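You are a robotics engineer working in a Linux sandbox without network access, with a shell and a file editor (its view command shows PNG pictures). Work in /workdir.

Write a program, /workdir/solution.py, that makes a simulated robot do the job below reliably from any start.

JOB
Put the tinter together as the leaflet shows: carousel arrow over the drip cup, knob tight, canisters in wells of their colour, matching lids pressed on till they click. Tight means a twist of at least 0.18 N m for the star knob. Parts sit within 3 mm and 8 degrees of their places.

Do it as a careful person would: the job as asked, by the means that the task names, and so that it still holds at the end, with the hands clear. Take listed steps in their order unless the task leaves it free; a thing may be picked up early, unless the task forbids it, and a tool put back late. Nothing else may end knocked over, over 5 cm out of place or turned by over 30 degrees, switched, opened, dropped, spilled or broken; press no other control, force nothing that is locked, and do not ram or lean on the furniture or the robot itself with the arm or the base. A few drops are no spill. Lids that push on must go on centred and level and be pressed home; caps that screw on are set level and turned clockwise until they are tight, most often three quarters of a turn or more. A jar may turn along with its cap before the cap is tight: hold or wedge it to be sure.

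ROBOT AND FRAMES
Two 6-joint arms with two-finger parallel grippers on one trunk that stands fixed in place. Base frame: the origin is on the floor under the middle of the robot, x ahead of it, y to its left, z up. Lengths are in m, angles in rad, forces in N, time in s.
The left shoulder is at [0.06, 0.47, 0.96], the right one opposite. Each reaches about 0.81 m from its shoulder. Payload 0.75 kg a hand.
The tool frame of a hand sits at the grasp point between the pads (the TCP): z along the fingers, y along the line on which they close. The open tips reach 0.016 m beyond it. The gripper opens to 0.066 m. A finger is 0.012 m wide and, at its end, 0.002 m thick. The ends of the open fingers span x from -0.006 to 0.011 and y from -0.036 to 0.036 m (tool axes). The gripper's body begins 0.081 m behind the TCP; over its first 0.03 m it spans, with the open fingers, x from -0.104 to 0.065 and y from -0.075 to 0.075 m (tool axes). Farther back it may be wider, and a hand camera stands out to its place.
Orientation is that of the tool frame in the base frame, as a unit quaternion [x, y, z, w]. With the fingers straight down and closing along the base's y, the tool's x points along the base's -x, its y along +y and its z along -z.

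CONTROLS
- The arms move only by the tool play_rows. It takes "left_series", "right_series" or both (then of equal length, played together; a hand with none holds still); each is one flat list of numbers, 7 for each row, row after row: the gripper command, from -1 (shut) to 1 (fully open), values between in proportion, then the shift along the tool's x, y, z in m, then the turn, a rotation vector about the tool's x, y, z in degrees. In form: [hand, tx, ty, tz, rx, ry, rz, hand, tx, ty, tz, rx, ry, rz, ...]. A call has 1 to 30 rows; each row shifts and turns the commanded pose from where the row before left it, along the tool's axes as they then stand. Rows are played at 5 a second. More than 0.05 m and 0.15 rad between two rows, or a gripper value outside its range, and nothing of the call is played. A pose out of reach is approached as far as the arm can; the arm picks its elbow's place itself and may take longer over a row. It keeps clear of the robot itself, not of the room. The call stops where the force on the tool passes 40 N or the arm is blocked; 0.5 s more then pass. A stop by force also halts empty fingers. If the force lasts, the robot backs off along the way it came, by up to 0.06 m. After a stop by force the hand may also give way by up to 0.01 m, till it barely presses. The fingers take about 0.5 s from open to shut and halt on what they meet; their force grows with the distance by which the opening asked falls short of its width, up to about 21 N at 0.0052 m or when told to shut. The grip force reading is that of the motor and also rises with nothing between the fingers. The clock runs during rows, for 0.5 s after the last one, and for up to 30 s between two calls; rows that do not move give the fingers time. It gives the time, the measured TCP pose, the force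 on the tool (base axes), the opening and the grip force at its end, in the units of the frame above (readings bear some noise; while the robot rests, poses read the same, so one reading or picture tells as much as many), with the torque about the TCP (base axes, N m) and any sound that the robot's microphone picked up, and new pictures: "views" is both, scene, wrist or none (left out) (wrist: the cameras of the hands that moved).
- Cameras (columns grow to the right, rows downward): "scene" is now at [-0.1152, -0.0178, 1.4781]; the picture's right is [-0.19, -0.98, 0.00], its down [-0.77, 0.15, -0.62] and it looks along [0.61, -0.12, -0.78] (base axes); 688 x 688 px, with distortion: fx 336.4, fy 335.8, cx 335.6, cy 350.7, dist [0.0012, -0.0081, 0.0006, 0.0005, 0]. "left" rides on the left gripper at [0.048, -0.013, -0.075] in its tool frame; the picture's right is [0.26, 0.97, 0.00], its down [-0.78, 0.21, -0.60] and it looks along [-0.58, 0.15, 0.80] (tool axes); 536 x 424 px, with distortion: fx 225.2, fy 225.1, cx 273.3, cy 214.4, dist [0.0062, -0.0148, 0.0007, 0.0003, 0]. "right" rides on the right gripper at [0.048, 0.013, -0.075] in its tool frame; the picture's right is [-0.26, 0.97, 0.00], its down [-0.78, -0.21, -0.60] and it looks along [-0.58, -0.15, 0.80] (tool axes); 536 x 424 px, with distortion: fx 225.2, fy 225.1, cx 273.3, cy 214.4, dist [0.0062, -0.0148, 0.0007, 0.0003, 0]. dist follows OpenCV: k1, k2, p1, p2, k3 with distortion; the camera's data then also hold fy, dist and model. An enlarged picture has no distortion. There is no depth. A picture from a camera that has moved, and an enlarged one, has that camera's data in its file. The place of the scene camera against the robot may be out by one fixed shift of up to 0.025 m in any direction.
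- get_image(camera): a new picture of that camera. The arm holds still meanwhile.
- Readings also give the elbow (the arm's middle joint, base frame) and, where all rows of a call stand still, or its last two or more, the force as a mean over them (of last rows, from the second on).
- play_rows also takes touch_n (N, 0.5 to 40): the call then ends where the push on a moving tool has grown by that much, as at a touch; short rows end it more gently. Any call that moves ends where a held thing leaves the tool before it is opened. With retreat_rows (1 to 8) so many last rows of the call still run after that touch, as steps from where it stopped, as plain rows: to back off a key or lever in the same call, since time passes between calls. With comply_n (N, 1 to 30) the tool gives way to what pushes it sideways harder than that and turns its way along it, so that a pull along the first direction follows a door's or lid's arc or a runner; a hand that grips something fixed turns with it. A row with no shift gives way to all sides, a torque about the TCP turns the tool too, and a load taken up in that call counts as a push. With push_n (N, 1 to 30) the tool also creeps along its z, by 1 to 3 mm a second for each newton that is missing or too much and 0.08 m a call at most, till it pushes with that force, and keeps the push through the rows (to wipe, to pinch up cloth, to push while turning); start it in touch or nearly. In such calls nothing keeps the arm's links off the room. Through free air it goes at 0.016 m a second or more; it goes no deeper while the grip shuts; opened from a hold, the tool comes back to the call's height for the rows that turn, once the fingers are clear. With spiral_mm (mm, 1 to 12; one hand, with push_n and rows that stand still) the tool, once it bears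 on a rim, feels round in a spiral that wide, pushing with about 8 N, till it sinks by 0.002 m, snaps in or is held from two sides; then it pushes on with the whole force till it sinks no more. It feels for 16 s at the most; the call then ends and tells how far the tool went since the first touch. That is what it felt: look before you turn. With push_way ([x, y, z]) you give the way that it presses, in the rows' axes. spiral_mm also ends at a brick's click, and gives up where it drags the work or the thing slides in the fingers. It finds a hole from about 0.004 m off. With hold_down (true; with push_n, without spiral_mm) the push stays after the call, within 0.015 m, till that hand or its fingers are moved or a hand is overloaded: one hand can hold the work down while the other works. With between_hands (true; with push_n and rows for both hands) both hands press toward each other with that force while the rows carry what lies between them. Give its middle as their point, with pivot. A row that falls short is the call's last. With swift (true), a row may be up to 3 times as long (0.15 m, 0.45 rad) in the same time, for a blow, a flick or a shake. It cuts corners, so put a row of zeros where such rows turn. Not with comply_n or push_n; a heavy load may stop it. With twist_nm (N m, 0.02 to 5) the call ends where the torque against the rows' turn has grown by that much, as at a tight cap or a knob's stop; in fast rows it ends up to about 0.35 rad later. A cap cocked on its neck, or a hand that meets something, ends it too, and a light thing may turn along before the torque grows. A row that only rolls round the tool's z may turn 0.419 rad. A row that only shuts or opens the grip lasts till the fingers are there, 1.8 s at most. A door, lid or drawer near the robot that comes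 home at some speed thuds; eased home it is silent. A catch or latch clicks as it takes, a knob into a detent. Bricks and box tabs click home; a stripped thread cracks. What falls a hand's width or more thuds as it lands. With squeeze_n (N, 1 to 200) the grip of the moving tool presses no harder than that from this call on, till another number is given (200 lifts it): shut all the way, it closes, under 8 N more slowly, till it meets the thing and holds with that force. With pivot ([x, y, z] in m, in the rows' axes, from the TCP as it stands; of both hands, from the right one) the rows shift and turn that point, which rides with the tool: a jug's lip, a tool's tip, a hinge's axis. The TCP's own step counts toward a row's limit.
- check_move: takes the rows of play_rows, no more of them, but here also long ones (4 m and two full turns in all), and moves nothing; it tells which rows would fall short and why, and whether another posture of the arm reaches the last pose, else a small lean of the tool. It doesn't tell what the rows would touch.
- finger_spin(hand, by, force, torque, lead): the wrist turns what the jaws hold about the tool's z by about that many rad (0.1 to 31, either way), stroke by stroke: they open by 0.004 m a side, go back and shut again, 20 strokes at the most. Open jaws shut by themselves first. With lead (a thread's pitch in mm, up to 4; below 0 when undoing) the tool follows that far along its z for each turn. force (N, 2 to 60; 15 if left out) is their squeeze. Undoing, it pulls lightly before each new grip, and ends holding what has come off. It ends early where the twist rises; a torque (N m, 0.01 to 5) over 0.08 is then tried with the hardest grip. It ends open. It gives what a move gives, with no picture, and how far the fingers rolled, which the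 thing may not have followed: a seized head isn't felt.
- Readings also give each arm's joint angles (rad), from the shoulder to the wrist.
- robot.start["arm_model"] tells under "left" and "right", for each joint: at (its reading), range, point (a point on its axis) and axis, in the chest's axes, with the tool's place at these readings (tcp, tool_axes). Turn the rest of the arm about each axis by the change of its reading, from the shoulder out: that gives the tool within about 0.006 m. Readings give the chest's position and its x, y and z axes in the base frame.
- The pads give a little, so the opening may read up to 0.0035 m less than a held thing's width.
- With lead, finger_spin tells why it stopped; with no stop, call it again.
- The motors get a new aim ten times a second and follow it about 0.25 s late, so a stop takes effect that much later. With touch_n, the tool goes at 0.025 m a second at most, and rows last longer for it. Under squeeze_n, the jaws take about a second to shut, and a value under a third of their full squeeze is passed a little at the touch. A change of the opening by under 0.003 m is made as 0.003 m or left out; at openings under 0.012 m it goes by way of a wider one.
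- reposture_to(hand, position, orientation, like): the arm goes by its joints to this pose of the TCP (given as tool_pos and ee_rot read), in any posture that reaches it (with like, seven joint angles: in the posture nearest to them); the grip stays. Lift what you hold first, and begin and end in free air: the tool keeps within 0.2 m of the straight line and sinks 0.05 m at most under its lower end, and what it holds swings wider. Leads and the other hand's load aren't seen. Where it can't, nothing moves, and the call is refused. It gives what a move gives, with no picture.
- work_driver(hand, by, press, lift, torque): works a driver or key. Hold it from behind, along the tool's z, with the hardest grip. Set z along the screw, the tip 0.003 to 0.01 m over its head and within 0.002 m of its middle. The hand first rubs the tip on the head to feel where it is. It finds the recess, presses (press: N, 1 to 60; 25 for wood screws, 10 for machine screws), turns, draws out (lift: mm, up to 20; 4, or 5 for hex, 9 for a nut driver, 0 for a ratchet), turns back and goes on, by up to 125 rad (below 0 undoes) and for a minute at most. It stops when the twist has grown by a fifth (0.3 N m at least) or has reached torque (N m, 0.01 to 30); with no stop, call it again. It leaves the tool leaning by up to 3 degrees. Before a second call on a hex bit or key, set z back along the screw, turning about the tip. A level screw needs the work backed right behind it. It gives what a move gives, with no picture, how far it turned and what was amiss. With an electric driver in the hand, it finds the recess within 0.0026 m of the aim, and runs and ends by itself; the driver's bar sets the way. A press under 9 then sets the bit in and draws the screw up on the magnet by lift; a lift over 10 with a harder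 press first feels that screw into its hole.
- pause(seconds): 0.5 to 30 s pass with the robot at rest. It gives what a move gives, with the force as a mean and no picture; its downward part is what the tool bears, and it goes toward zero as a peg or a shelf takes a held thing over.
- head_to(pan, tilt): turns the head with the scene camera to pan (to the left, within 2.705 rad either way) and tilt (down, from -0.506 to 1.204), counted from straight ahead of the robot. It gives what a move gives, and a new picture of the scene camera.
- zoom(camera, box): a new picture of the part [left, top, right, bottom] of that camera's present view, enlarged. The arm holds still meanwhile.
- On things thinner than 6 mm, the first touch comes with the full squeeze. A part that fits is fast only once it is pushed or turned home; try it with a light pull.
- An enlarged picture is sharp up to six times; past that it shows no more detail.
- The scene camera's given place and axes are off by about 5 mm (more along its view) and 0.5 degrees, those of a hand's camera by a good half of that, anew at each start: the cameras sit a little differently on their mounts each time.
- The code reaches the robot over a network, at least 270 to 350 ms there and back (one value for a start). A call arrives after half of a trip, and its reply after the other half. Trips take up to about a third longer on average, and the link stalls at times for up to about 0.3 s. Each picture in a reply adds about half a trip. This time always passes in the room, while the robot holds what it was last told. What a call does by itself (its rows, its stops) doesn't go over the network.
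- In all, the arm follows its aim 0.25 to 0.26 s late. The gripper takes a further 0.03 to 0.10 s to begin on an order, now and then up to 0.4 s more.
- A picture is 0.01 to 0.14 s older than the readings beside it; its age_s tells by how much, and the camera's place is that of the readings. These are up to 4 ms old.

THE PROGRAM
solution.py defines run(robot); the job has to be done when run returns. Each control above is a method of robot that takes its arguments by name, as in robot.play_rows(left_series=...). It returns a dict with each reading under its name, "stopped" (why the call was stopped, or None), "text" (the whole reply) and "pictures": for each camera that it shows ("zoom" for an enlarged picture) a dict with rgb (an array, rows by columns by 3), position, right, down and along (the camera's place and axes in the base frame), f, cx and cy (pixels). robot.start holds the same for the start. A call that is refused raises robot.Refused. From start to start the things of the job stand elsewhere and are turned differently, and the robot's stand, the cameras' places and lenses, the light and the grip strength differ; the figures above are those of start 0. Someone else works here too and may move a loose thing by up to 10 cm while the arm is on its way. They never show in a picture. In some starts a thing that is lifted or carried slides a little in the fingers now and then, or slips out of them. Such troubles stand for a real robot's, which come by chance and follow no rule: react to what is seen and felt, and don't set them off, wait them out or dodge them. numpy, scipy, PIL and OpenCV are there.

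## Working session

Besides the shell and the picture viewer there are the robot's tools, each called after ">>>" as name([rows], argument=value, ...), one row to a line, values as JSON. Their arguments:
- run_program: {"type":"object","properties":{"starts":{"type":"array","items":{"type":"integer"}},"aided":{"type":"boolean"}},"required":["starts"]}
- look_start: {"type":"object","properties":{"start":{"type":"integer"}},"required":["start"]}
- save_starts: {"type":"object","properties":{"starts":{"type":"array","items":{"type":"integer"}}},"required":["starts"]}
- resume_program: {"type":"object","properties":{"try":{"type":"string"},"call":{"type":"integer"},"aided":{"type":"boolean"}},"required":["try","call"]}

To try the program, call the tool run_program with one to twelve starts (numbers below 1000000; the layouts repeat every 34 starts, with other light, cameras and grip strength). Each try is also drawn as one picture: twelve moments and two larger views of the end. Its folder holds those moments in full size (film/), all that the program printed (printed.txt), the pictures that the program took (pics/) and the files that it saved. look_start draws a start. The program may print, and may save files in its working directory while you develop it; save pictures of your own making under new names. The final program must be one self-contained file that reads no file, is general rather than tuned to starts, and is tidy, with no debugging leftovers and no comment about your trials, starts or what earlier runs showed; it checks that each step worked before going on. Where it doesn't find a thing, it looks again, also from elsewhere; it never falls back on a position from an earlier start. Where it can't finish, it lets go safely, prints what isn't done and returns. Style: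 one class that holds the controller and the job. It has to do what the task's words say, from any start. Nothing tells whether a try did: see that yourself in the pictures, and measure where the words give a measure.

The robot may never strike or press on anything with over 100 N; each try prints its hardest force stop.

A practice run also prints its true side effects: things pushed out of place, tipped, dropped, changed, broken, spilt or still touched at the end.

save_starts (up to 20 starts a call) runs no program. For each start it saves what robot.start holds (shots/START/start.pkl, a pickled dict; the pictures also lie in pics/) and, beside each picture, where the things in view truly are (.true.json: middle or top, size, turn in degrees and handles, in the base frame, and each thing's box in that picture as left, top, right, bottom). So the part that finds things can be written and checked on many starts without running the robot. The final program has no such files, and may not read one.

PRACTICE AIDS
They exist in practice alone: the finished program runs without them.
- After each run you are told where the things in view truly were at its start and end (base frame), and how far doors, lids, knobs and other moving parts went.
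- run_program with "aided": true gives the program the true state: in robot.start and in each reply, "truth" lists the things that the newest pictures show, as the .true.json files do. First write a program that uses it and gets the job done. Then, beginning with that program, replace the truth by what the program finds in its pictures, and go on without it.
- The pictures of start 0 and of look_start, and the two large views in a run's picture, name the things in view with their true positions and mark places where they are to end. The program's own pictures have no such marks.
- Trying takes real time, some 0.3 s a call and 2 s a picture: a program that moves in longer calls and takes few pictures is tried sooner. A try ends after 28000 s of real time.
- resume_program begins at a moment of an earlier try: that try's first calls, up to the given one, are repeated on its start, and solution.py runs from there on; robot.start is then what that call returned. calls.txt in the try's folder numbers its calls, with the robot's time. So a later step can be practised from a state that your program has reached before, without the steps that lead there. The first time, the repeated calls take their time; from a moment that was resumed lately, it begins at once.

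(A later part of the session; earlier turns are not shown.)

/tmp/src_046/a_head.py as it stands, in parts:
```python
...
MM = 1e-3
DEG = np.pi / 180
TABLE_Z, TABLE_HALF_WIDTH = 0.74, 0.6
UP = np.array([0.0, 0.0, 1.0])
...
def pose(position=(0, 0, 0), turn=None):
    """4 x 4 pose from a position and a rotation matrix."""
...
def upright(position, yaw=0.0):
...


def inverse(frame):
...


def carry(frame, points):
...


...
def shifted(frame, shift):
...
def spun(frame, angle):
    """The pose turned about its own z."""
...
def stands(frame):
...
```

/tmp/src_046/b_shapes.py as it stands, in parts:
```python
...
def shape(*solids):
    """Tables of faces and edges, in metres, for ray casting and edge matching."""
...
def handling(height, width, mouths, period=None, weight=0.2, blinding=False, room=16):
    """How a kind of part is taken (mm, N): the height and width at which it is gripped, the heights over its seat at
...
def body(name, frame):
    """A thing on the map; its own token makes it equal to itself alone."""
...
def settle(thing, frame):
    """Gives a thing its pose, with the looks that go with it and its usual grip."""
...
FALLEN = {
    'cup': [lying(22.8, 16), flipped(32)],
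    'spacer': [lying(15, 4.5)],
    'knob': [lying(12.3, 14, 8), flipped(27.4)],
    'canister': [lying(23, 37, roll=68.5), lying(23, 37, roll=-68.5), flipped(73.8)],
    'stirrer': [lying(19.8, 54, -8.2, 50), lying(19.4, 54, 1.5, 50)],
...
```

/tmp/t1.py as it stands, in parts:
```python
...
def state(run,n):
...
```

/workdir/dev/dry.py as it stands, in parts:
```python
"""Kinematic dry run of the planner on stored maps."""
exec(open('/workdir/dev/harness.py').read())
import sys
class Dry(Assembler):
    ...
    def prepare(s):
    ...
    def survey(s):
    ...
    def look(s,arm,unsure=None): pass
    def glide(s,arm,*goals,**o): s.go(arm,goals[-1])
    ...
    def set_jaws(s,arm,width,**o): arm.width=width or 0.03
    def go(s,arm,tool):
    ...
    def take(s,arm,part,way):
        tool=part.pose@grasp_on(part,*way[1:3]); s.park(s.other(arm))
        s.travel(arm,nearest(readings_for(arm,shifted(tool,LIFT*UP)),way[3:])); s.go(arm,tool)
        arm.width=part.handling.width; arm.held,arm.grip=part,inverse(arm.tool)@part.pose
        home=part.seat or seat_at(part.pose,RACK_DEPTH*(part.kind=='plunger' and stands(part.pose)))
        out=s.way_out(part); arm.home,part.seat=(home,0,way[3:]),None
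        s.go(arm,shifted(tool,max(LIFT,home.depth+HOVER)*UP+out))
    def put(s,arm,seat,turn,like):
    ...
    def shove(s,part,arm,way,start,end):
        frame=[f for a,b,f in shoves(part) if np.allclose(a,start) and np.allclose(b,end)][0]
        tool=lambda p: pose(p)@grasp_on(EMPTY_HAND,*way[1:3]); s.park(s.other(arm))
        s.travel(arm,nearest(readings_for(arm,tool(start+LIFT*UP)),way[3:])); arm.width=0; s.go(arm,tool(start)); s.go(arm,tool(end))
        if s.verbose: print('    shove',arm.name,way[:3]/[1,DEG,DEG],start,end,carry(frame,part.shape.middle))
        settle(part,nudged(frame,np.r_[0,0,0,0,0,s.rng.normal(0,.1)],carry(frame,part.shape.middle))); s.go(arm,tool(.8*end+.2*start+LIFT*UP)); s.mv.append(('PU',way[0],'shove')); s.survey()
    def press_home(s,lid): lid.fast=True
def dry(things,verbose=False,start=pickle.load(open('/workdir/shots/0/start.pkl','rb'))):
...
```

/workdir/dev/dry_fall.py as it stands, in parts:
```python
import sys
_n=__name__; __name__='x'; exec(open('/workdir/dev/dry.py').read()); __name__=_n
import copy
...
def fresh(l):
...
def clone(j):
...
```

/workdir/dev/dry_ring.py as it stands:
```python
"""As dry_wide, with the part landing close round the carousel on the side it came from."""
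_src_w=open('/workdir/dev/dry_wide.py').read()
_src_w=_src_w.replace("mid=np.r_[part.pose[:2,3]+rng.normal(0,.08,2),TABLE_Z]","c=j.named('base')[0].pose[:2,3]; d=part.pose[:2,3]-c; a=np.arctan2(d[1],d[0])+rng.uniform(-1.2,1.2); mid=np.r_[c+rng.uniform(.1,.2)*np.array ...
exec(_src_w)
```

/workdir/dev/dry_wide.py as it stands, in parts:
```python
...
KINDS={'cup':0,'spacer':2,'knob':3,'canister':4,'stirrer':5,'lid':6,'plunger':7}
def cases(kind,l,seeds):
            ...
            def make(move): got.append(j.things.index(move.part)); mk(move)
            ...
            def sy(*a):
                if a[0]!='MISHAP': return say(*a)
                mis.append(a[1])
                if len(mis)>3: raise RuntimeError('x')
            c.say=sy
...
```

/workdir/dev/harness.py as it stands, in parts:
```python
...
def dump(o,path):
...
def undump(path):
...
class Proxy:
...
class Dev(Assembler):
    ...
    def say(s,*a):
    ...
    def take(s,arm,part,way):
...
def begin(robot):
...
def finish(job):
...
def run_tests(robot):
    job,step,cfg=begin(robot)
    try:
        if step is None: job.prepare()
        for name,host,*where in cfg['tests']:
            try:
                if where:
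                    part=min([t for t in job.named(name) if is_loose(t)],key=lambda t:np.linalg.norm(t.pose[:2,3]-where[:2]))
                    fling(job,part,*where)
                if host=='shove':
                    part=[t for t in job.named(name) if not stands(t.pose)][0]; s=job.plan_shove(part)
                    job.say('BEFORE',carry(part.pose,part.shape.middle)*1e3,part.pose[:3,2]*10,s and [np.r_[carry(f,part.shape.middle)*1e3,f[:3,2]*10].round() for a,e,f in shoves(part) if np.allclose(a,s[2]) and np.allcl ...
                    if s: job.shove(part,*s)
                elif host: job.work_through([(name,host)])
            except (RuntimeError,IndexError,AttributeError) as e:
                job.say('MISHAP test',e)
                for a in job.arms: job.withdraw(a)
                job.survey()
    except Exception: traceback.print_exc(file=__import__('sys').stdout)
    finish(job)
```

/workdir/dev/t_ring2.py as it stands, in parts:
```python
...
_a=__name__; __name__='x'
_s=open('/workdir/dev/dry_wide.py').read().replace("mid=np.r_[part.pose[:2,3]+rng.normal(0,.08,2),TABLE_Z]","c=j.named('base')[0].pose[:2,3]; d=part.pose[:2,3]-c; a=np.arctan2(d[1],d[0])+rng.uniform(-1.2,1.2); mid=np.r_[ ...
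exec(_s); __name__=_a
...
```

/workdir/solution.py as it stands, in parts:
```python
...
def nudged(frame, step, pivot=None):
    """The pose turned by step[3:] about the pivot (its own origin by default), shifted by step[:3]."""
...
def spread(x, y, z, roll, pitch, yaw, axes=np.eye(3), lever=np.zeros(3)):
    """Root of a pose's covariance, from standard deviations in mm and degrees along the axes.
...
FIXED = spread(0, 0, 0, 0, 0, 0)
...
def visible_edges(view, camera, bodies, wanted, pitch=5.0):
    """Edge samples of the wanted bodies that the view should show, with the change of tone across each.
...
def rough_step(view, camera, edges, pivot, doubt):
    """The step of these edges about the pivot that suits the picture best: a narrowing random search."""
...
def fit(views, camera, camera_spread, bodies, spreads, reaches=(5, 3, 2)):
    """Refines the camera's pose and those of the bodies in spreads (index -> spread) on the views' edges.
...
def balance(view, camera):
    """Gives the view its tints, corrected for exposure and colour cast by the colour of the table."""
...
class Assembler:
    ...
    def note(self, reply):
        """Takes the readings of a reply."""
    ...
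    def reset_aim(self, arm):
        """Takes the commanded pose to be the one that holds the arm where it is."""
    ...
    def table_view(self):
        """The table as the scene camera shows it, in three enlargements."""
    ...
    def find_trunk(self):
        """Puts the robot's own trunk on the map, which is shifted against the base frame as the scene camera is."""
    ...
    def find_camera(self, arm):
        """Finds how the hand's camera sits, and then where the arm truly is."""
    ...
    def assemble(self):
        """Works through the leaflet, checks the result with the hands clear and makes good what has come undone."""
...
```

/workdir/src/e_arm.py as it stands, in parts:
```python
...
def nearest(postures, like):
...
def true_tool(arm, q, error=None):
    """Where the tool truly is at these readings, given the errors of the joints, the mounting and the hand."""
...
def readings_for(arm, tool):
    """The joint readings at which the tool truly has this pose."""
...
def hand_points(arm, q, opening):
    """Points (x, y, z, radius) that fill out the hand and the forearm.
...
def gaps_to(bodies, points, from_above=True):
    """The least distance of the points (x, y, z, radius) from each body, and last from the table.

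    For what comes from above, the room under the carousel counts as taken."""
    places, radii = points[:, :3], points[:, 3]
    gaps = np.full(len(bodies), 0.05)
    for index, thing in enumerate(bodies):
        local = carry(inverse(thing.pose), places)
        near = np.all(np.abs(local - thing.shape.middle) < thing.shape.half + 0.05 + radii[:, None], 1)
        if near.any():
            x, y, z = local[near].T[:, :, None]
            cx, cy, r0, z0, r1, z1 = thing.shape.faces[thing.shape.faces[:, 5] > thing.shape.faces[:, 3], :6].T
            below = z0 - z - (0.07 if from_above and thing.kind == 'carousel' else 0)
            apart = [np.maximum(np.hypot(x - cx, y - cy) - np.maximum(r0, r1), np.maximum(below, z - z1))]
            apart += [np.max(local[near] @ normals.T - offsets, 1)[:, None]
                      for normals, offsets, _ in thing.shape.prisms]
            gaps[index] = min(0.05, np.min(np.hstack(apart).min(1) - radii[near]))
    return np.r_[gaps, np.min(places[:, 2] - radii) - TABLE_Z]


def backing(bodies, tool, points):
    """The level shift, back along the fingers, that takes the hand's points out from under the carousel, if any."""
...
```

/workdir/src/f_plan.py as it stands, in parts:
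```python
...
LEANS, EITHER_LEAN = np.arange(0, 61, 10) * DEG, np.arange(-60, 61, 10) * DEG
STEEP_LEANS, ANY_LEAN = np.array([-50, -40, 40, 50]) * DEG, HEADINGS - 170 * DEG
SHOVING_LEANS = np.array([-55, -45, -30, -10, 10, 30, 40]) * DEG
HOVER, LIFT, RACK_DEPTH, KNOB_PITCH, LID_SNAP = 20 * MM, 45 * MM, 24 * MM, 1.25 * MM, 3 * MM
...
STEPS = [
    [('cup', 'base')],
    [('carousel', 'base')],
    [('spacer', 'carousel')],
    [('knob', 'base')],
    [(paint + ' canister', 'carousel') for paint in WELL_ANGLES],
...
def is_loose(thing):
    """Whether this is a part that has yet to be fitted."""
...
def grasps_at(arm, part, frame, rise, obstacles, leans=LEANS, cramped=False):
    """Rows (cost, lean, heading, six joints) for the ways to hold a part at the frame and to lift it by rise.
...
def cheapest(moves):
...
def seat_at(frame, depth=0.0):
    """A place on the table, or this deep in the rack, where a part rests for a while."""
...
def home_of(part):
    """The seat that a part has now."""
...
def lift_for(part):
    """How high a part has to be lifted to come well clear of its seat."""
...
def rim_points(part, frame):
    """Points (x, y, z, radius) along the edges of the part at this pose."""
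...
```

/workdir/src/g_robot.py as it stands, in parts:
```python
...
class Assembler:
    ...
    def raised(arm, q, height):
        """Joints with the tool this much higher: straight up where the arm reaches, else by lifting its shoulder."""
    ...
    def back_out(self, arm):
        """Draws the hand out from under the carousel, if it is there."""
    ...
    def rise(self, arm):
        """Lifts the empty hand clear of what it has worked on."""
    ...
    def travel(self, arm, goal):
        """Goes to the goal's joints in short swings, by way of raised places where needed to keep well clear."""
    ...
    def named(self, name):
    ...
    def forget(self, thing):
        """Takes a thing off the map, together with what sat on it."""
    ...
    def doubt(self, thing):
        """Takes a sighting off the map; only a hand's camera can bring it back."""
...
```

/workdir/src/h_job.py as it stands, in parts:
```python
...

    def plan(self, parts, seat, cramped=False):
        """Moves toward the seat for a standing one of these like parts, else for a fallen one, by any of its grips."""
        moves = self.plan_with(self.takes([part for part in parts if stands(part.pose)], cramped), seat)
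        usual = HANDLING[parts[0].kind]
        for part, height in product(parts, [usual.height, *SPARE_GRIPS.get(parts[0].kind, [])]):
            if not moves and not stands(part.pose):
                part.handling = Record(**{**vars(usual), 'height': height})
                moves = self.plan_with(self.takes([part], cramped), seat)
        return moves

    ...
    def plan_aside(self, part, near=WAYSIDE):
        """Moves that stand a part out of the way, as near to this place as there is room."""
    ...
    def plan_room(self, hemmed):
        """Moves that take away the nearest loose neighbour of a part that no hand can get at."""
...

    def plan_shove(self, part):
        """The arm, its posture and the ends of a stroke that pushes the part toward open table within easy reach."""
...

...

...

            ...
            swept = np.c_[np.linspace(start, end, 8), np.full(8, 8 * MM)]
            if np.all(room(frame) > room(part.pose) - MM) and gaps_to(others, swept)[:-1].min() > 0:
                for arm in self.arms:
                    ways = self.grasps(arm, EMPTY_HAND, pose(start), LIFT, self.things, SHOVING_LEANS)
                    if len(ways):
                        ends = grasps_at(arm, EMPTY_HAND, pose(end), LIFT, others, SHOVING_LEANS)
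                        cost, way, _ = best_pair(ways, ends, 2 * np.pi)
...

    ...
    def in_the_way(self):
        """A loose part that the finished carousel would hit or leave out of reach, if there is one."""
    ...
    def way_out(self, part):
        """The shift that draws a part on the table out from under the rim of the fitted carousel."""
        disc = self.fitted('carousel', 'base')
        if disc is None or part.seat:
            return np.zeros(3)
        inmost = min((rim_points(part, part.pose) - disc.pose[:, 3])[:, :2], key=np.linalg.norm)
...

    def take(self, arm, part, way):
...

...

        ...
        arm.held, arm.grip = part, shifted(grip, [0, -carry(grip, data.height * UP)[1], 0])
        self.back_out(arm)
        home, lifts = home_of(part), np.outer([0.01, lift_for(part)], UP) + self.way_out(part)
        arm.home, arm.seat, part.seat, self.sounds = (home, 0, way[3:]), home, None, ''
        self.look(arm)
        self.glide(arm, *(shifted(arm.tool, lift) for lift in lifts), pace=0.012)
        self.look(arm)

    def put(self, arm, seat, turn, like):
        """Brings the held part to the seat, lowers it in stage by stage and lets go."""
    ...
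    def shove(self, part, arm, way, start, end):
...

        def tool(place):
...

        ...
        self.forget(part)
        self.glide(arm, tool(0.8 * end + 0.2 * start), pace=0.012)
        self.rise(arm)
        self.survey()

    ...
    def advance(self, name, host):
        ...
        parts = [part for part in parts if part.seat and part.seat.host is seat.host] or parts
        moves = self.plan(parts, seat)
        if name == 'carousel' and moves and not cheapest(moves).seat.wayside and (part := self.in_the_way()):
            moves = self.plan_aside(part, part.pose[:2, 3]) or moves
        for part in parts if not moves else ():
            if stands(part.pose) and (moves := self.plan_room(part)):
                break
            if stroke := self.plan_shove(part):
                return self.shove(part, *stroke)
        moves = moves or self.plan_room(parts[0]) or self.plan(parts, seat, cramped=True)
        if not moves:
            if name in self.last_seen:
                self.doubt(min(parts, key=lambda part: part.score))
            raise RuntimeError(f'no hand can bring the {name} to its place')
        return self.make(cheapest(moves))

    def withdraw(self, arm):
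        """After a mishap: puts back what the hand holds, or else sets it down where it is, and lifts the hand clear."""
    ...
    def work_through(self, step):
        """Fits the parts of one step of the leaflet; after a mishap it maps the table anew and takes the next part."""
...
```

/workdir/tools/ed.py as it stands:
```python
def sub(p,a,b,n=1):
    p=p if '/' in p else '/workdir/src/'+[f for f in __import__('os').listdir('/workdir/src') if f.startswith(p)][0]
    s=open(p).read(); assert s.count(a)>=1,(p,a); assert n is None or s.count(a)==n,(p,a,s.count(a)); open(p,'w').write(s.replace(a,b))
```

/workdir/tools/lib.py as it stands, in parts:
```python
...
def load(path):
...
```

```bash
cd /workdir && cat > /tmp/e2.py <<'E'
exec(open('/workdir/tools/ed.py').read())
sub('h_', '''        self.back_out(arm)
        home, lifts = home_of(part), np.outer([0.01, lift_for(part)], UP) + self.way_out(part)
        arm.home, arm.seat, part.seat, self.sounds = (home, 0, way[3:]), home, None, ''
        self.look(arm)
        self.glide(arm, *(shifted(arm.tool, lift) for lift in lifts), pace=0.012)
''', '''        home, lifts = home_of(part), np.outer([0.01, lift_for(part)], UP)
        arm.home, arm.seat, part.seat, self.sounds = (home, 0, way[3:]), home, None, ''
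        self.look(arm)
        self.back_out(arm)
        aside = np.zeros(3) if home.host else self.way_out(part)
        self.glide(arm, *(shifted(arm.tool, aside + lift) for lift in lifts), pace=0.012)
''')
sub('h_', "        if disc is None or part.seat:\n", "        if disc is None:\n")
s=open('/workdir/dev/dry.py').read()
s=s.replace('''        s.travel(arm,nearest(readings_for(arm,shifted(tool,LIFT*UP)),way[3:])); s.go(arm,tool)
''','''        aside=backing(s.things,tool,hand_points(arm,way[3:],part.handling.opening)); arm.width=part.handling.opening
        if aside.any(): s.mv.append(('UN',1e3*np.linalg.norm(aside),'under'))
        s.travel(arm,nearest(readings_for(arm,shifted(tool,aside+LIFT*UP)),way[3:])); s.go(arm,tool)
''').replace('''        out=s.way_out(part); arm.home,part.seat=(home,0,way[3:]),None
        s.go(arm,shifted(tool,max(LIFT,home.depth+HOVER)*UP+out))''','''        arm.home,part.seat=(home,0,way[3:]),None; s.back_out(arm); out=0 if home.host else s.way_out(part)
        s.go(arm,shifted(arm.tool,max(LIFT,home.depth+HOVER)*UP+out))''')
open('/workdir/dev/dry.py','w').write(s)
s=open('/workdir/dev/dry_ring.py').read().replace('uniform(.1,.2)','uniform(.08,.17)'); open('/workdir/dev/dry_ring.py','w').write(s)
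E
python /tmp/e2.py; (timeout 1500 python dev/dry_ring.py lid 0 8,2 8,8 8,10 8,13 3,0 3,2 3,3 3,9 3,12 20,2 20,9 20,12 > /tmp/rl.txt 2>&1 &); timeout 570 python dev/dry_ring.py stirrer 0 8,1 8,2 8,4 8,6 8,8 8,9 3,1 3,2 3,3 3,8 > /tmp/rs.txt 2>&1; cat /tmp/rl.txt /tmp/rs.txt
```

```text
lid 3,0 ok   [ 0.5  -0.11] r0.10 far0.57 yaw 202 z1 30s 0  li2w li2w UN19u
lid 3,2 FAIL [ 0.64 -0.05] r0.13 far0.71 yaw 254 z-1 4s 4 {'no hand can bring the ye'} 
lid 3,3 ok   [ 0.58 -0.09] r0.10 far0.64 yaw 150 z1 9s 0  li5f UN39u
lid 3,9 FAIL [ 0.63 -0.08] r0.14 far0.69 yaw 22 z-1 13s 4 {'no hand can bring the re'} 
lid 3,12 FAIL [ 0.63 -0.06] r0.12 far0.70 yaw 157 z1 14s 4 {'no hand can bring the gr'} 
lid 8,2 ok   [ 0.56 -0.19] r0.10 far0.57 yaw 225 z-1 49s 0  li3w UN31u
lid 8,8 ok   [ 0.57 -0.2 ] r0.11 far0.58 yaw 128 z-1 66s 0  li3w UN23u li2w
lid 8,10 ok   [ 0.54 -0.18] r0.09 far0.56 yaw 112 z1 17s 0  li6f UN39u
lid 8,13 FAIL [ 0.63 -0.19] r0.13 far0.64 yaw 36 z1 21s 4 {'no hand can bring the re'} 
lid 20,2 ok   [ 0.59 -0.1 ] r0.09 far0.64 yaw 346 z1 4s 0  li6f UN39u
lid 20,9 ok   [ 0.59 -0.11] r0.11 far0.64 yaw 66 z1 5s 0  li5f UN32u
lid 20,12 ok   [ 0.51 -0.11] r0.11 far0.58 yaw 26 z1 10s 0  UN19u
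stirrer 3,1 FAIL [ 0.52 -0.1 ] r0.10 far0.59 yaw 344 z-0 74s 4 {'no hand can bring the st'} st4f li2w
stirrer 3,2 FAIL [0.65 0.02] r0.13 far0.74 yaw 254 z-0 6s 4 {'no hand can bring the st'} 
stirrer 3,3 FAIL [ 0.65 -0.03] r0.13 far0.73 yaw 76 z-0 11s 4 {'no hand can bring the st'} 
stirrer 3,8 FAIL [ 0.64 -0.09] r0.15 far0.69 yaw 319 z-0 13s 4 {'no hand can bring the st'} 
stirrer 8,1 FAIL [ 0.62 -0.14] r0.10 far0.66 yaw 63 z-0 25s 4 {'no hand can bring the st'} 
stirrer 8,2 FAIL [ 0.63 -0.2 ] r0.14 far0.63 yaw 17 z-0 59s 4 {'no hand can bring the st'} 
stirrer 8,4 FAIL [ 0.51 -0.2 ] r0.11 far0.53 yaw 33 z-0 117s 4 {'no hand can bring the st'} li2w
stirrer 8,6 ok   [ 0.61 -0.18] r0.12 far0.63 yaw 231 z-0 15s 0  st5f UN15u
stirrer 8,8 FAIL [ 0.52 -0.21] r0.11 far0.53 yaw 128 z-0 118s 4 {'no hand can bring the st'} li2w
```

```bash
cd /workdir && cat > /tmp/e3.py <<'E'
exec(open('/workdir/tools/ed.py').read())
sub('h_', '''        moves = self.plan(parts, seat)
        if name == 'carousel' and moves and not cheapest(moves).seat.wayside and (part := self.in_the_way()):
            moves = self.plan_aside(part, part.pose[:2, 3]) or moves
        for part in parts if not moves else ():
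            if stands(part.pose) and (moves := self.plan_room(part)):
                break
            if stroke := self.plan_shove(part):
                return self.shove(part, *stroke)
        moves = moves or self.plan_room(parts[0]) or self.plan(parts, seat, cramped=True)
        if not moves:
            if name in self.last_seen:
                self.doubt(min(parts, key=lambda part: part.score))
            raise RuntimeError(f'no hand can bring the {name} to its place')
        return self.make(cheapest(moves))
''', '''        for cramped in (False, True):
            moves = self.plan(parts, seat, cramped)
            if name == 'carousel' and moves and not cheapest(moves).seat.wayside and (part := self.in_the_way()):
                moves = self.plan_aside(part, part.pose[:2, 3]) or moves
            for part in parts if not moves else ():
                if stands(part.pose) and (moves := self.plan_room(part)):
                    break
                if stroke := self.plan_shove(part, cramped):
                    return self.shove(part, *stroke)
            if moves := moves or self.plan_room(parts[0]):
                return self.make(cheapest(moves))
        if name in self.last_seen:
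            self.doubt(min(parts, key=lambda part: part.score))
        raise RuntimeError(f'no hand can bring the {name} to its place')
''')
sub('h_', "def plan(self, parts, seat, cramped=False):", "def plan(self, parts, seat, cramped):")
sub('h_', "def plan_shove(self, part):", "def plan_shove(self, part, cramped):")
sub('h_', "gaps_to(others, swept)[:-1].min() > 0:", "gaps_to(others, swept, not cramped)[:-1].min() > 0:")
sub('h_', "LIFT, self.things, SHOVING_LEANS)", "LIFT, self.things, SHOVING_LEANS, cramped)")
sub('h_', "LIFT, others, SHOVING_LEANS)", "LIFT, others, SHOVING_LEANS, cramped)")
sub('h_', '''        self.glide(arm, tool(0.8 * end + 0.2 * start), pace=0.012)
''', '''        self.glide(arm, tool(0.8 * end + 0.2 * start), pace=0.012)
        self.back_out(arm)
''')
s=open('/workdir/dev/dry.py').read()
s=s.replace("s.travel(arm,nearest(readings_for(arm,tool(start+LIFT*UP)),way[3:])); arm.width=0;","arm.width=0; aside=backing(s.things,tool(start),hand_points(arm,way[3:],0)); s.mv+=[('UN',1e3*np.linalg.norm(aside),'under')]*int(aside.any()); s.travel(arm,nearest(readings_for(arm,tool(start+aside+LIFT*UP)),way[3:]));")
s=s.replace("s.go(arm,tool(.8*end+.2*start+LIFT*UP));","s.go(arm,tool(.8*end+.2*start)); s.back_out(arm); s.go(arm,shifted(arm.tool,LIFT*UP));")
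open('/workdir/dev/dry.py','w').write(s)
s=open('/workdir/dev/harness.py').read().replace("job.plan_shove(part)","job.plan_shove(part,False)"); open('/workdir/dev/harness.py','w').write(s)
s=open('/workdir/dev/dry_wide.py').read().replace("if len(mis)>3:","if len(mis)>0:"); open('/workdir/dev/dry_wide.py','w').write(s)
E
python /tmp/e3.py; (timeout 1500 python dev/dry_ring.py lid 0 8,13 3,2 3,9 3,12 > /tmp/rl.txt 2>&1; timeout 900 python dev/dry_ring.py canister 0 8,1 8,7 8,9 3,1 3,3 3,9 >> /tmp/rl.txt 2>&1 ) & timeout 570 python dev/dry_ring.py stirrer 0 8,1 8,2 8,4 8,8 8,9 3,1 3,2 3,3 3,8 > /tmp/rs.txt 2>&1; cat /tmp/rl.txt /tmp/rs.txt
```

```text
lid 3,2 FAIL [ 0.64 -0.05] r0.13 far0.71 yaw 254 z-1 2s 1 {'no hand can bring the ye'} 
lid 3,9 FAIL [ 0.63 -0.08] r0.14 far0.69 yaw 22 z-1 4s 1 {'no hand can bring the re'} 
lid 3,12 FAIL [ 0.63 -0.06] r0.12 far0.70 yaw 157 z1 4s 1 {'no hand can bring the gr'} 
lid 8,13 FAIL [ 0.63 -0.19] r0.13 far0.64 yaw 36 z1 16s 1 {'no hand can bring the re'} 
canister 3,1 ok   [ 0.51 -0.11] r0.11 far0.58 yaw 238 z1 92s 0  st1w li2w st1w st1w UN33u PU3s ca2w
canister 3,3 ok   [ 0.53 -0.12] r0.11 far0.59 yaw 150 z0 170s 0  st1w st1w st1w li2w PU5s PU5s
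canister 3,9 FAIL [ 0.62 -0.08] r0.13 far0.68 yaw 22 z0 24s 1 {'no hand can bring the bl'} st1w st1w
canister 8,1 FAIL [ 0.56 -0.23] r0.14 far0.56 yaw 192 z0 76s 1 {'the right arm has no fre'} st1w PU9s
canister 8,7 FAIL [ 0.56 -0.21] r0.12 far0.56 yaw 355 z0 137s 1 {'the right arm has no fre'} st1w st1w li2w UN33u
stirrer 3,1 ok   [ 0.52 -0.1 ] r0.10 far0.59 yaw 344 z-0 93s 0  st4f li2w UN33u PU6s st16w st4f
stirrer 3,2 FAIL [0.65 0.02] r0.13 far0.74 yaw 254 z-0 4s 1 {'no hand can bring the st'} 
stirrer 3,3 FAIL [ 0.65 -0.03] r0.13 far0.73 yaw 76 z-0 6s 1 {'no hand can bring the st'} 
stirrer 3,8 FAIL [ 0.64 -0.09] r0.15 far0.69 yaw 319 z-0 11s 1 {'no hand can bring the st'} 
stirrer 8,1 FAIL [ 0.62 -0.14] r0.10 far0.66 yaw 63 z-0 17s 1 {'no hand can bring the st'} 
stirrer 8,2 ok   [ 0.63 -0.2 ] r0.14 far0.63 yaw 17 z-0 91s 0  UN39u PU7s st11w
stirrer 8,4 ok   [ 0.51 -0.2 ] r0.11 far0.53 yaw 33 z-0 196s 0  li2w PU3s PU3s st5w
```

```bash
cd /workdir && sed -i "s/if len(mis)>0:/if len(mis)>2 or 'no hand' in str(a[1]):/" dev/dry_wide.py; (timeout 570 python dev/dry_ring.py canister 0 8,1 -v > /tmp/c1.txt 2>&1 &); timeout 570 python dev/dry_ring.py canister 0 8,7 -v > /tmp/c7.txt 2>&1; sleep 20; cut -c1-200 /tmp/c1.txt /tmp/c7.txt; tail -1 /tmp/rl.txt
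```

```text
    stirrer right lean/heading [30.0 80.0] 110.00 cost 1.27 0.98 [0.0 0.0 1.0 300.0 80.5 740.0]
      travel 0.05 0 0
      travel 0.05 0.20 0.20
      travel 0.05 0.08 0.08
    shove right [  8.558 -45.    250.   ] [ 0.5126 -0.2328  0.74  ] [ 0.5596 -0.2499  0.74  ] [ 0.5975 -0.2347  0.7588]
      travel 0.05 0.04 0
Trouble: the right arm has no free way.
    blue canister right lean/heading [30.0 140.0] 140.00 cost 1.02 1.42 final
      travel 0.05 0 0
      travel 0.05 0.08 0.04
    yellow canister right lean/heading [30.0 230.0] 230.00 cost 1.25 1.64 final
      travel 0.05 0.04 0.08
      travel 0.05 0.13 0.04
Trouble: the right arm has no free way.
      travel 0.05 0 0
Trouble: the right arm has no free way.
canister 8,1 FAIL [ 0.56 -0.23] r0.14 far0.56 yaw 192 z0 222s 3 {'the right arm has no fre'} st1w PU9s
    stirrer right lean/heading [30.0 80.0] 110.00 cost 1.27 1.00 [0.0 0.0 1.0 300.0 80.5 740.0]
      travel 0.05 0 0
      travel 0.05 0.20 0.20
    stirrer right lean/heading [30.0 80.0] 120.00 cost 1.16 1.04 [0.0 0.0 1.0 300.0 -99.5 740.0]
      travel 0.05 0.04 0.08
      travel 0.05 0.13 0.08
    red lid right lean/heading [30.0 110.0] 110.00 cost 1.83 1.48 [0.0 0.0 1.0 340.0 -299.5 740.0]
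      travel 0.05 0 0.08
      travel 0.05 0 0.04
Trouble: the right arm has no free way.
      travel 0.05 0 0
    yellow canister right lean/heading [30.0 140.0] 140.00 cost 1.10 1.40 final
      travel 0.05 0 0
      travel 0.05 0.13 0.04
Trouble: the right arm has no free way.
      travel 0.05 0 0
Trouble: the right arm has no free way.
canister 8,7 FAIL [ 0.56 -0.21] r0.12 far0.56 yaw 355 z0 378s 3 {'the right arm has no fre'} st1w st1w li2w UN33u UN33u UN33u
canister 8,9 ok   [ 0.46 -0.2 ] r0.12 far0.48 yaw 168 z0 240s 0  st1w li2w UN26u PU7s PU4s ca14f
```

```bash
cd /workdir && cat > dev/t_nofree.py <<'E'
import sys
_b=__name__; __name__='x'; exec(open('/workdir/dev/dry_ring.py').read()); __name__=_b
kind=sys.argv[1]; l,seed=map(int,sys.argv[2].split(','))
for seed,c,b,yaw in cases(kind,l,[seed]):
    c.verbose=True; tr=c.travel
    def travel(arm,goal):
        try: tr(arm,goal)
        except RuntimeError:
            names=[t.name for t in c.things if t is not arm.held]+['table']
            for tag,q in [('start',arm.joints)]+[('goal+%d'%(h*1e3),c.raised(arm,goal,h) if h else goal) for h in (0,.02,.04,.08,.13,.2)]:
                P=hand_points(arm,q,arm.width)
                if arm.held: P=np.vstack([P,rim_points(arm.held,true_tool(arm,q)@arm.grip)])
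                g=gaps_to([t for t in c.things if t is not arm.held],P); print(tag,arm.held and arm.held.name,'%.1f'%(g.min()*1e3),names[g.argmin()],true_tool(arm,q)[:3,2:].T,q)
            k=clone(c) if 0 else None
            dump({k:v for k,v in vars(c).items() if k not in('robot','travel','say')},'/tmp/nofree_%s_%d.pkl'%(kind,seed))
            raise SystemExit
    c.travel=travel; c.work_through(STEPS[KINDS[kind]])
E
(timeout 570 python dev/t_nofree.py canister 8,1 > /tmp/c1.txt 2>&1 &); timeout 570 python dev/t_nofree.py canister 8,7 > /tmp/c7.txt 2>&1; sleep 5; cut -c1-200 /tmp/c1.txt /tmp/c7.txt
```

```text
    stirrer right lean/heading [30.0 80.0] 110.00 cost 1.27 0.98 [0.0 0.0 1.0 300.0 80.5 740.0]
      travel 0.05 0 0
      travel 0.05 0.20 0.20
      travel 0.05 0.08 0.08
    shove right [  8.558 -45.    250.   ] [ 0.5126 -0.2328  0.74  ] [ 0.5596 -0.2499  0.74  ] [ 0.5975 -0.2347  0.7588]
      travel 0.05 0.04 0
start None 50.0 carousel [[ 0.4545  0.5417 -0.7071]
 [ 0.34   -0.48    1.08  ]] [-0.5582 -0.4438  2.1323  0.7923  1.3887  1.5859]
goal+0 None -1.3 carousel [[ 0.      0.7071 -0.7071]
 [ 0.5334 -0.2248  0.8044]] [ 0.2167  0.7683  1.4827  0.9891  0.9728 -1.977 ]
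goal+20 None 5.2 carousel [[ 0.      0.7071 -0.7071]
 [ 0.5334 -0.2248  0.8244]] [ 0.2167  0.7265  1.4837  0.9666  0.9956 -1.9364]
goal+40 None 18.2 carousel [[ 0.      0.7071 -0.7071]
 [ 0.5334 -0.2248  0.8444]] [ 0.2167  0.6871  1.4802  0.9445  1.0205 -1.8948]
goal+80 None 50.0 carousel [[-0.      0.7071 -0.7071]
 [ 0.5334 -0.2248  0.8844]] [ 0.2167  0.6155  1.4593  0.902   1.0762 -1.8099]
goal+130 None 50.0 carousel [[ 0.      0.7071 -0.7071]
 [ 0.5334 -0.2248  0.9344]] [ 0.2167  0.5417  1.407   0.8545  1.1569 -1.7018]
goal+200 None 50.0 carousel [[ 0.      0.7071 -0.7071]
 [ 0.5334 -0.2248  1.0044]] [ 0.2167  0.4723  1.2809  0.8022  1.2893 -1.5487]
    stirrer right lean/heading [30.0 80.0] 110.00 cost 1.27 1.00 [0.0 0.0 1.0 300.0 80.5 740.0]
      travel 0.05 0 0
      travel 0.05 0.20 0.20
    stirrer right lean/heading [30.0 80.0] 120.00 cost 1.16 1.04 [0.0 0.0 1.0 300.0 -99.5 740.0]
      travel 0.05 0.04 0.08
      travel 0.05 0.13 0.08
    red lid right lean/heading [30.0 110.0] 110.00 cost 1.83 1.48 [0.0 0.0 1.0 340.0 -299.5 740.0]
      travel 0.05 0 0.08
      travel 0.05 0 0.04
start None 39.6 red lid [[-0.171   0.4698 -0.866 ]
 [ 0.3429 -0.3075  0.8027]] [0.214  0.3365 2.2068 0.7392 0.8263 0.8617]
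goal+0 None -1.2 carousel [[ 0.4096  0.7094 -0.5736]
 [ 0.4904 -0.2207  0.8035]] [ 0.2999  0.582   2.0358 -1.1738 -0.6481  0.5982]
goal+20 None 4.4 carousel [[ 0.4096  0.7094 -0.5736]
 [ 0.4904 -0.2207  0.8235]] [ 0.2999  0.5241  2.043  -1.2376 -0.63    0.6776]
goal+40 None 18.6 carousel [[ 0.4096  0.7094 -0.5736]
 [ 0.4904 -0.2207  0.8435]] [ 0.2999  0.468   2.0457 -1.3088 -0.6144  0.7652]
goal+80 None 47.6 carousel [[ 0.4096  0.7094 -0.5736]
 [ 0.4904 -0.2207  0.8835]] [ 0.2999  0.3627  2.0375 -1.4709 -0.5938  0.962 ]
goal+130 None 50.0 carousel [[ 0.4096  0.7094 -0.5736]
 [ 0.4904 -0.2207  0.9335]] [ 0.2999  0.247   2.002  -1.6953 -0.5957  1.2323]
goal+200 None 50.0 carousel [[ 0.4096  0.7094 -0.5736]
 [ 0.4904 -0.2207  1.0035]] [ 0.2999  0.1217  1.9063 -1.9919 -0.6561  1.5968]
```

```bash
cd /workdir && cat > /tmp/e4.py <<'E'
exec(open('/workdir/tools/ed.py').read())
sub('e_', '''        local = carry(inverse(thing.pose), places)
        near = np.all(np.abs(local - thing.shape.middle) < thing.shape.half + 0.05 + radii[:, None], 1)
''', '''        local, skirt = carry(inverse(thing.pose), places), 0.07 if from_above and thing.kind == 'carousel' else 0
        near = np.all(np.abs(local - thing.shape.middle) < thing.shape.half + skirt * UP + 0.05 + radii[:, None], 1)
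''')
sub('e_', '''            below = z0 - z - (0.07 if from_above and thing.kind == 'carousel' else 0)
            apart = [np.maximum(np.hypot(x - cx, y - cy) - np.maximum(r0, r1), np.maximum(below, z - z1))]
''', '''            apart = [np.maximum(np.hypot(x - cx, y - cy) - np.maximum(r0, r1), np.maximum(z0 - skirt - z, z - z1))]
''')
E
python /tmp/e4.py; cat > dev/t_314b.py <<'E'
_z=__name__; __name__='x'; exec(open('/workdir/dev/t_314.py').read())
rng=np.random.default_rng(1)
for k in range(8):
    j=fresh(8); R0=j.robot; vars(j).update(undump('/tmp/s314.pkl')); j.robot=R0; j.verbose=False; j.mv=[]; j.rng=rng
    for t in j.things: settle(t,t.pose)
    lid=j.named('blue lid')[0]; d=np.r_[rng.normal(0,.006,2),0]*(k>0); settle(lid,shifted(lid.pose,d)); t0=time.time()
    try: j.work_through(STEPS[6]); ok='ok'
    except RuntimeError: ok='FAIL'
    print(k,ok,d[:2]*1e3,'%.0fs'%(time.time()-t0),' '.join('%s%.0f%s'%(n.split()[-1][:2],x,w[0]) for n,x,w in j.mv),flush=True)
E
(timeout 1500 python dev/dry_ring.py canister 0 8,1 8,7 > /tmp/rl.txt 2>&1 &) ; timeout 570 python dev/t_314b.py 2>&1 | grep -v "^Trouble\|MISHAP"; cat /tmp/rl.txt
```

```text
0 ok [0. 0.] 57s li3w UN23u li2w li2f
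1 ok [ 1.9826 -7.8189] 50s li10w li2w li2f
2 ok [5.4321 2.6782] 57s li3w UN19u li2w li2f
3 ok [-3.2217  3.4867] 60s li3w UN26u li2w li2f
4 ok [2.1874 1.7648] 52s li3w UN19u li2w li2f
5 ok [0.1705 3.2803] 57s li3w UN26u li2w li2f
6 ok [-4.4187 -0.9775] 53s li3w UN23u li2w li2f
7 ok [-2.8927  3.5931] 52s li3w UN26u li2w li2f
canister 8,1 ok   [ 0.56 -0.23] r0.14 far0.56 yaw 192 z0 63s 0  st1w PU9s li2w ca6w UN14u
canister 8,7 FAIL [ 0.56 -0.21] r0.12 far0.56 yaw 355 z0 243s 1 {'no hand can bring the bl'} st1w st1w li2w UN41u PU3s
```

```bash
cd /workdir && (python dev/dry.py > /tmp/dry_all.txt 2>&1 &); cat >> dev/harness.py <<'E'

def tuck(job,name,angle,r,rest,yaws):
    """Slides a part in under the rim and leaves it there unmapped."""
    base=job.named('base')[0]; spot=np.r_[base.pose[:2,3]+r*np.array([np.cos(angle*DEG),np.sin(angle*DEG)]),TABLE_Z]; moves=[]
    for part in [t for t in job.named(name) if is_loose(t) and stands(t.pose)]:
        takes=[(a,part,grasps_at(a,part,part.pose,LIFT,job.things,EITHER_LEAN)) for a in job.arms]
        for yaw in yaws:
            f=upright(spot+2*MM*UP,yaw*DEG)@(np.eye(4) if rest is None else FALLEN[part.kind][rest])
            obs=[t for t in job.things if t is not part]
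            if gaps_to(obs,rim_points(part,f),False)[:-1].min()<0: continue
            puts={a.name:grasps_at(a,part,f,LIFT,obs+[body(name,f)],ANY_LEAN,True) for a in job.arms}
            moves+=job.moves(takes,puts,seat_at(f))
    m=cheapest(moves); job.say('TUCK',name,m.cost)
    if m.cost==np.inf: raise RuntimeError('cannot tuck')
    arm,part=m.arm,m.part; job.take(arm,part,m.take)
    goal=lambda: spun(m.seat.local,m.put[2]-m.take[2])@inverse(arm.grip)
    P=np.vstack([hand_points(arm,m.put[3:],part.handling.opening),rim_points(part,m.seat.local)])
    aside=backing(job.things,goal(),P)
    job.travel(arm,nearest(readings_for(arm,shifted(goal(),aside+LIFT*UP)),m.put[3:])); job.look(arm)
    job.glide(arm,shifted(goal(),aside+.02*UP)); job.look(arm)
    job.glide(arm,shifted(goal(),aside+.004*UP),goal(),pace=.01,free=False)
    job.say('TUCKED',carry(part.pose,part.shape.middle)*1e3,part.pose[:3,2]*10)
    arm.held=None; job.forget(part); job.set_jaws(arm,part.handling.opening); job.glide(arm,shifted(arm.tool,aside+.003*UP),pace=.01,free=False); job.rise(arm)
    job.survey()
def run_tucks(robot):
    job,step,cfg=begin(robot)
    try:
        if step is None: job.prepare()
        for name,host,*where in cfg['tucks']:
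            try:
                if where: tuck(job,name,*where)
                if host: job.work_through([(name,host)])
            except (RuntimeError,IndexError,AttributeError) as e:
                job.say('MISHAP test',traceback.format_exc())
                for a in job.arms: job.withdraw(a)
                job.survey()
    except Exception: traceback.print_exc(file=__import__('sys').stdout)
    finish(job)
E
cat > dev/solution_dev.py <<'E'
exec(open('/workdir/dev/harness.py').read())
def run(robot):
    c=open("/workdir/dev/cfg.json").read()
    (run_rescue if "rescue" in c else run_tucks if "tucks" in c else run_tests if "tests" in c else run_steps)(robot)
E
grep -n "" runs/046_start314/calls.txt | sed -n '940,965p' | cut -c1-140; wc -l runs/046_start314/calls.txt; cat runs/046_start314/printed.txt; ls shots | tr '\n' ' '; for d in runs/045*; do echo $d $(grep checkpoint $d/trace.txt | awk '{print $1":"$NF}' | tr '\n' ' '); done
```

```text
901 runs/046_start314/calls.txt
Trouble: the blue lid slipped out of the fingers.
Trouble: no hand can bring the blue lid to its place.
Trouble: no hand can bring the blue lid to its place.
Trouble: no hand can bring the blue lid to its place.
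Trouble: no hand can bring the blue lid to its place.
Trouble: no hand can bring the blue lid to its place.
Trouble: no hand can bring the blue lid to its place.
Trouble: no hand can bring the blue lid to its place.
Trouble: no hand can bring the blue lid to its place.
Trouble: no hand can bring the blue lid to its place.
Trouble: no hand can bring the blue lid to its place.
Trouble: no hand can bring the blue lid to its place.
Trouble: no hand can bring the blue lid to its place.
Trouble: no hand can bring the blue lid to its place.
Trouble: no hand can bring the blue lid to its place.
Trouble: no hand can bring the blue lid to its place.
Trouble: no hand can bring the blue lid to its place.
Giving up: the lid step could not be finished.
Not done: blue lid on the blue canister, plunger on the green canister, plunger on the red canister, plunger on the blue canister, plunger on the yellow canister
0 1 10 11 12 13 14 15 16 17 18 19 2 20 21 22 23 24 25 26 27 28 29 3 30 31 32 33 4 5 6 7 8 9 runs/045_start260 11:0 37:1 37:1 63:1 113:2 113:2 142:3 142:3 168:3 279:4 279:4 307:5 336:6 349:6 375:7 405:8 405:8 433:9 460:10 486:11 512:12 512:12 535:12 607:12 617:13 652:13 660:14 690:14 700:15 731:15 739:16 739:16 768:16 796:17 823:18 852:19 878:20 882:99
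runs/045_start262 11:0 36:1 36:1 65:1 107:2 107:2 137:3 137:3 166:3 288:4 288:4 316:5 348:6 377:7 405:8 405:8 432:9 457:10 490:11 516:12 516:12 540:12 573:12 581:13 616:13 626:14 664:14 673:15 705:15 713:16 713:16 742:16 770:17 797:18 826:19 853:20 859:99
runs/045_start263 10:0 36:1 36:1 59:1 85:1 130:2 130:2 152:2 186:3 186:3 209:3 241:3 328:4 328:4 355:5 383:6 411:7 442:8 442:8 467:9 492:10 518:11 544:12 544:12 576:12 584:13 615:13 624:14 672:14 681:15 713:15 722:16 722:16 751:17 777:18 806:19 831:20 835:99
runs/045_start264 10:0 39:1 39:1 52:1 76:1 124:2 124:2 152:3 152:3 185:3 307:4 307:4 335:5 363:6 392:7 423:8 423:8 452:9 478:10 504:11 530:12 530:12 553:12 585:12 594:13 624:13 633:14 666:14 675:15 704:15 713:16 713:16 742:16 770:17 797:18 825:19 851:20 855:99
runs/045_start269 11:0 37:1 37:1 61:1 86:1 134:2 134:2 165:3 165:3 196:3 333:4 333:4 364:5 395:6 423:7 452:8 452:8 484:9 513:10 539:11 565:12 565:12 589:12 621:12 629:13 660:13 668:14 700:14 709:15 741:15 749:16 749:16 774:16 802:17 829:18 857:19 883:20 887:99
runs/045_start270 11:0 40:1 40:1 66:1 109:2 109:2 137:3 137:3 150:3 179:3 318:4 318:4 347:5 375:6 404:7 432:8 432:8 460:9 486:10 515:11 541:12 541:12 565:12 596:12 604:13 636:13 646:14 694:14 703:15 746:15 754:16 754:16 780:16 808:17 835:18 862:19 896:20 900:99
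runs/045_start271 10:0 35:0 68:1 68:1 96:1 120:1 144:1 188:2 188:2 213:2 245:3 245:3 272:3 305:3 390:4 390:4 417:5 445:6 473:7 501:8 501:8 526:9 551:10 577:11 603:12 603:12 635:12 645:13 679:13 688:14 720:14 729:15 761:15 769:16 769:16 800:17 826:18 855:19 881:20 885:99
```

>>> save_starts(starts=[314])

```text
shots/314: start.pkl, pics/000_scene.true.json, pics/000_right.true.json, pics/000_left.true.json
```

```bash
cd /workdir && grep -n -i "left the tool\|stop" runs/046_start314/calls.txt | cut -c1-200 | head; sed -n '1,3p' runs/046_start314/calls.txt | cut -c1-160; grep -n "zoom" runs/046_start314/calls.txt | head -12 | cut -c1-100; ls runs/046_start314/pics | grep "zoom.png" | sort -n | head -9
```

```text
1 2.0 s reposture_to
2 4.0 s reposture_to
3 6.3 s reposture_to
4:4 6.7 s zoom
5:5 7.2 s zoom
6:6 7.8 s zoom
703:703 1179.0 s zoom
704:704 1179.5 s zoom
705:705 1180.0 s zoom
752:752 1262.7 s zoom
753:753 1263.2 s zoom
754:754 1263.8 s zoom
762:762 1283.4 s zoom
763:763 1283.9 s zoom
764:764 1284.5 s zoom
005_zoom.png
006_zoom.png
007_zoom.png
761_zoom.png
762_zoom.png
763_zoom.png
811_zoom.png
812_zoom.png
813_zoom.png
```

```bash
cd /workdir && cat >> dev/harness.py <<'E'

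def run_rescue(robot):
    """Goes on in a try of the final program, with the map of a like state."""
    P=Proxy(robot); P.start=pickle.load(open('/workdir/shots/314/start.pkl','rb')); P.n=705
    job=Dev(P); job.cfg={'until':20}; job.note(P.pause(seconds=.5))
    for a in job.arms: job.reset_aim(a); a.parked=True
    old=undump('/tmp/s314.pkl')['things']
    for t in old: settle(t,t.pose)
    try:
        job.things=[t for t in old if t.name!='blue lid' and t.kind!='trunk']; job.last_seen['blue lid']=np.array([.6,-.2,.9])
        view=job.table_view(); cam=view.given; balance(view,cam)
        sp={i:FIXED for i,t in enumerate(job.things) if t.kind not in('leaflet','rack','plunger')}
        doubt=spread(20,20,15,.5,.5,0); e=visible_edges(view,cam,job.things,sp)
        cam=nudged(cam,-rough_step(view,cam,e,cam[:3,3],doubt)); cam,_=fit([view],cam,doubt,job.things,sp,(9,7,4,2,2))
        job.scene_error=cam@inverse(view.given); job.survey(); job.find_trunk()
        for a in job.arms: job.find_camera(a)
        job.prepare=lambda: None; job.assemble()
    except Exception: traceback.print_exc(file=__import__('sys').stdout)
    finish(job)
E
cp dev/solution_dev.py solution.py; echo '{"rescue":1}' > dev/cfg.json; cat /tmp/dry_all.txt | cut -c1-220
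```

```text
(no output)
```

>>> resume_program(try="046_start314", call=705)

```text
start 314: the program ran to its end; ended at 1629 s after 306 calls; force stops 17, the hardest at 72 N; side effects: none; picture: runs/048_start314/film.png
truly, at the start (base frame, m): drip cup middle [0.34, 0.308, 0.756], turned -55.0 degrees; tinter carousel middle [0.45, 0.114, 0.757], turned -75.0 degrees; brass spacer middle [0.495, 0.337, 0.744], turned -70.0 degrees; red tint canister middle [0.336, -0.366, 0.777], turned -2.0 degrees; tint stirrer middle [0.616, -0.23, 0.794], turned 12.0 degrees; pump plunger middle [0.721, -0.224, 0.799], turned -70.0 degrees; yellow tint canister middle [0.33, -0.222, 0.777], turned -12.0 degrees; tint stirrer middle [0.614, -0.304, 0.794], turned -25.0 degrees; pump plunger middle [0.738, -0.271, 0.799], turned -70.0 degrees; blue tint canister middle [0.411, -0.455, 0.777], turned -5.0 degrees; tint stirrer middle [0.617, -0.402, 0.794], turned -9.0 degrees; pump plunger middle [0.755, -0.318, 0.799], turned -70.0 degrees; green tint canister middle [0.448, -0.231, 0.777], turned -2.0 degrees; tint stirrer middle [0.615, -0.494, 0.794], turned 10.0 degrees; pump plunger middle [0.772, -0.365, 0.799], turned -70.0 degrees; star knob middle [0.595, 0.345, 0.754], turned -99.0 degrees
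truly, at the end (base frame, m): drip cup middle [0.451, -0.11, 0.764], turned -31.0 degrees; tinter carousel middle [0.54, -0.11, 0.827], turned -90.0 degrees; brass spacer middle [0.54, -0.11, 0.848], turned -140.0 degrees; red tint canister middle [0.489, -0.061, 0.853], turned 135.0 degrees; tint stirrer middle [0.498, -0.069, 0.874], turned 17.0 degrees; pump plunger middle [0.721, -0.224, 0.799], turned -70.0 degrees; yellow tint canister middle [0.489, -0.162, 0.853], turned -135.0 degrees; tint stirrer middle [0.498, -0.154, 0.874], turned -1.0 degrees; pump plunger middle [0.738, -0.271, 0.799], turned -70.0 degrees; blue tint canister middle [0.592, -0.161, 0.853], turned -45.0 degrees; tint stirrer middle [0.584, -0.153, 0.874], turned 12.0 degrees; pump plunger middle [0.755, -0.318, 0.799], turned -70.0 degrees; green tint canister middle [0.59, -0.06, 0.853], turned 46.0 degrees; tint stirrer middle [0.583, -0.068, 0.874], turned 37.0 degrees; pump plunger middle [0.772, -0.365, 0.799], turned -70.0 degrees; star knob middle [0.54, -0.11, 0.867], turned 176.0 degrees
asured one.
860 t1406 STOP stopped in row 4 (right hand): the force on the tool passed its limit at 46 N (the reading
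Trouble: the right arm was stopped: stopped in row 4 (right hand): the force on the tool passed its limit at 46 N (the readings are from after the stop); the commanded pose is now the measured one.
874 t1425 STOP stopped in row 3 (right hand): the force on the tool passed its limit at 48 N (the reading
Trouble: the right arm was stopped: stopped in row 3 (right hand): the force on the tool passed its limit at 48 N (the readings are from after the stop); the commanded pose is now the measured one.
888 t1444 STOP stopped in row 1 (right hand): the force on the tool passed its limit at 40 N (the reading
Trouble: the fingers missed the yellow lid.
900 t1460 STOP stopped in row 3 (right hand): the force on the tool passed its limit at 51 N (the reading
Trouble: the right arm was stopped: stopped in row 3 (right hand): the force on the tool passed its limit at 51 N (the readings are from after the stop); the commanded pose is now the measured one.
914 t1480 STOP stopped in row 4 (right hand): the force on the tool passed its limit at 48 N (the reading
Trouble: the right arm was stopped: stopped in row 4 (right hand): the force on the tool passed its limit at 48 N (the readings are from after the stop); the commanded pose is now the measured one.
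929 t1502 STOP stopped in row 4 (right hand): the force on the tool passed its limit at 46 N (the reading
Trouble: the right arm was stopped: stopped in row 4 (right hand): the force on the tool passed its limit at 46 N (the readings are from after the stop); the commanded pose is now the measured one.
995 t1606 STOP stopped in row 4 (right hand): the force on the tool passed its limit at 47 N (the reading
Trouble: the right arm was stopped: stopped in row 4 (right hand): the force on the tool passed its limit at 47 N (the readings are from after the stop); the commanded pose is now the measured one.
1008 t1624 STOP stopped in row 3 (right hand): the force on the tool passed its limit at 61 N (the reading
Trouble: the right arm was stopped: stopped in row 3 (right hand): the force on the tool passed its limit at 61 N (the readings are from after the stop); the commanded pose is now the measured one.
Giving up: the lid step could not be finished.
Not done: blue lid on the blue canister, plunger on the green canister, plunger on the red canister, plunger on the blue canister, plunger on the yellow canister
```

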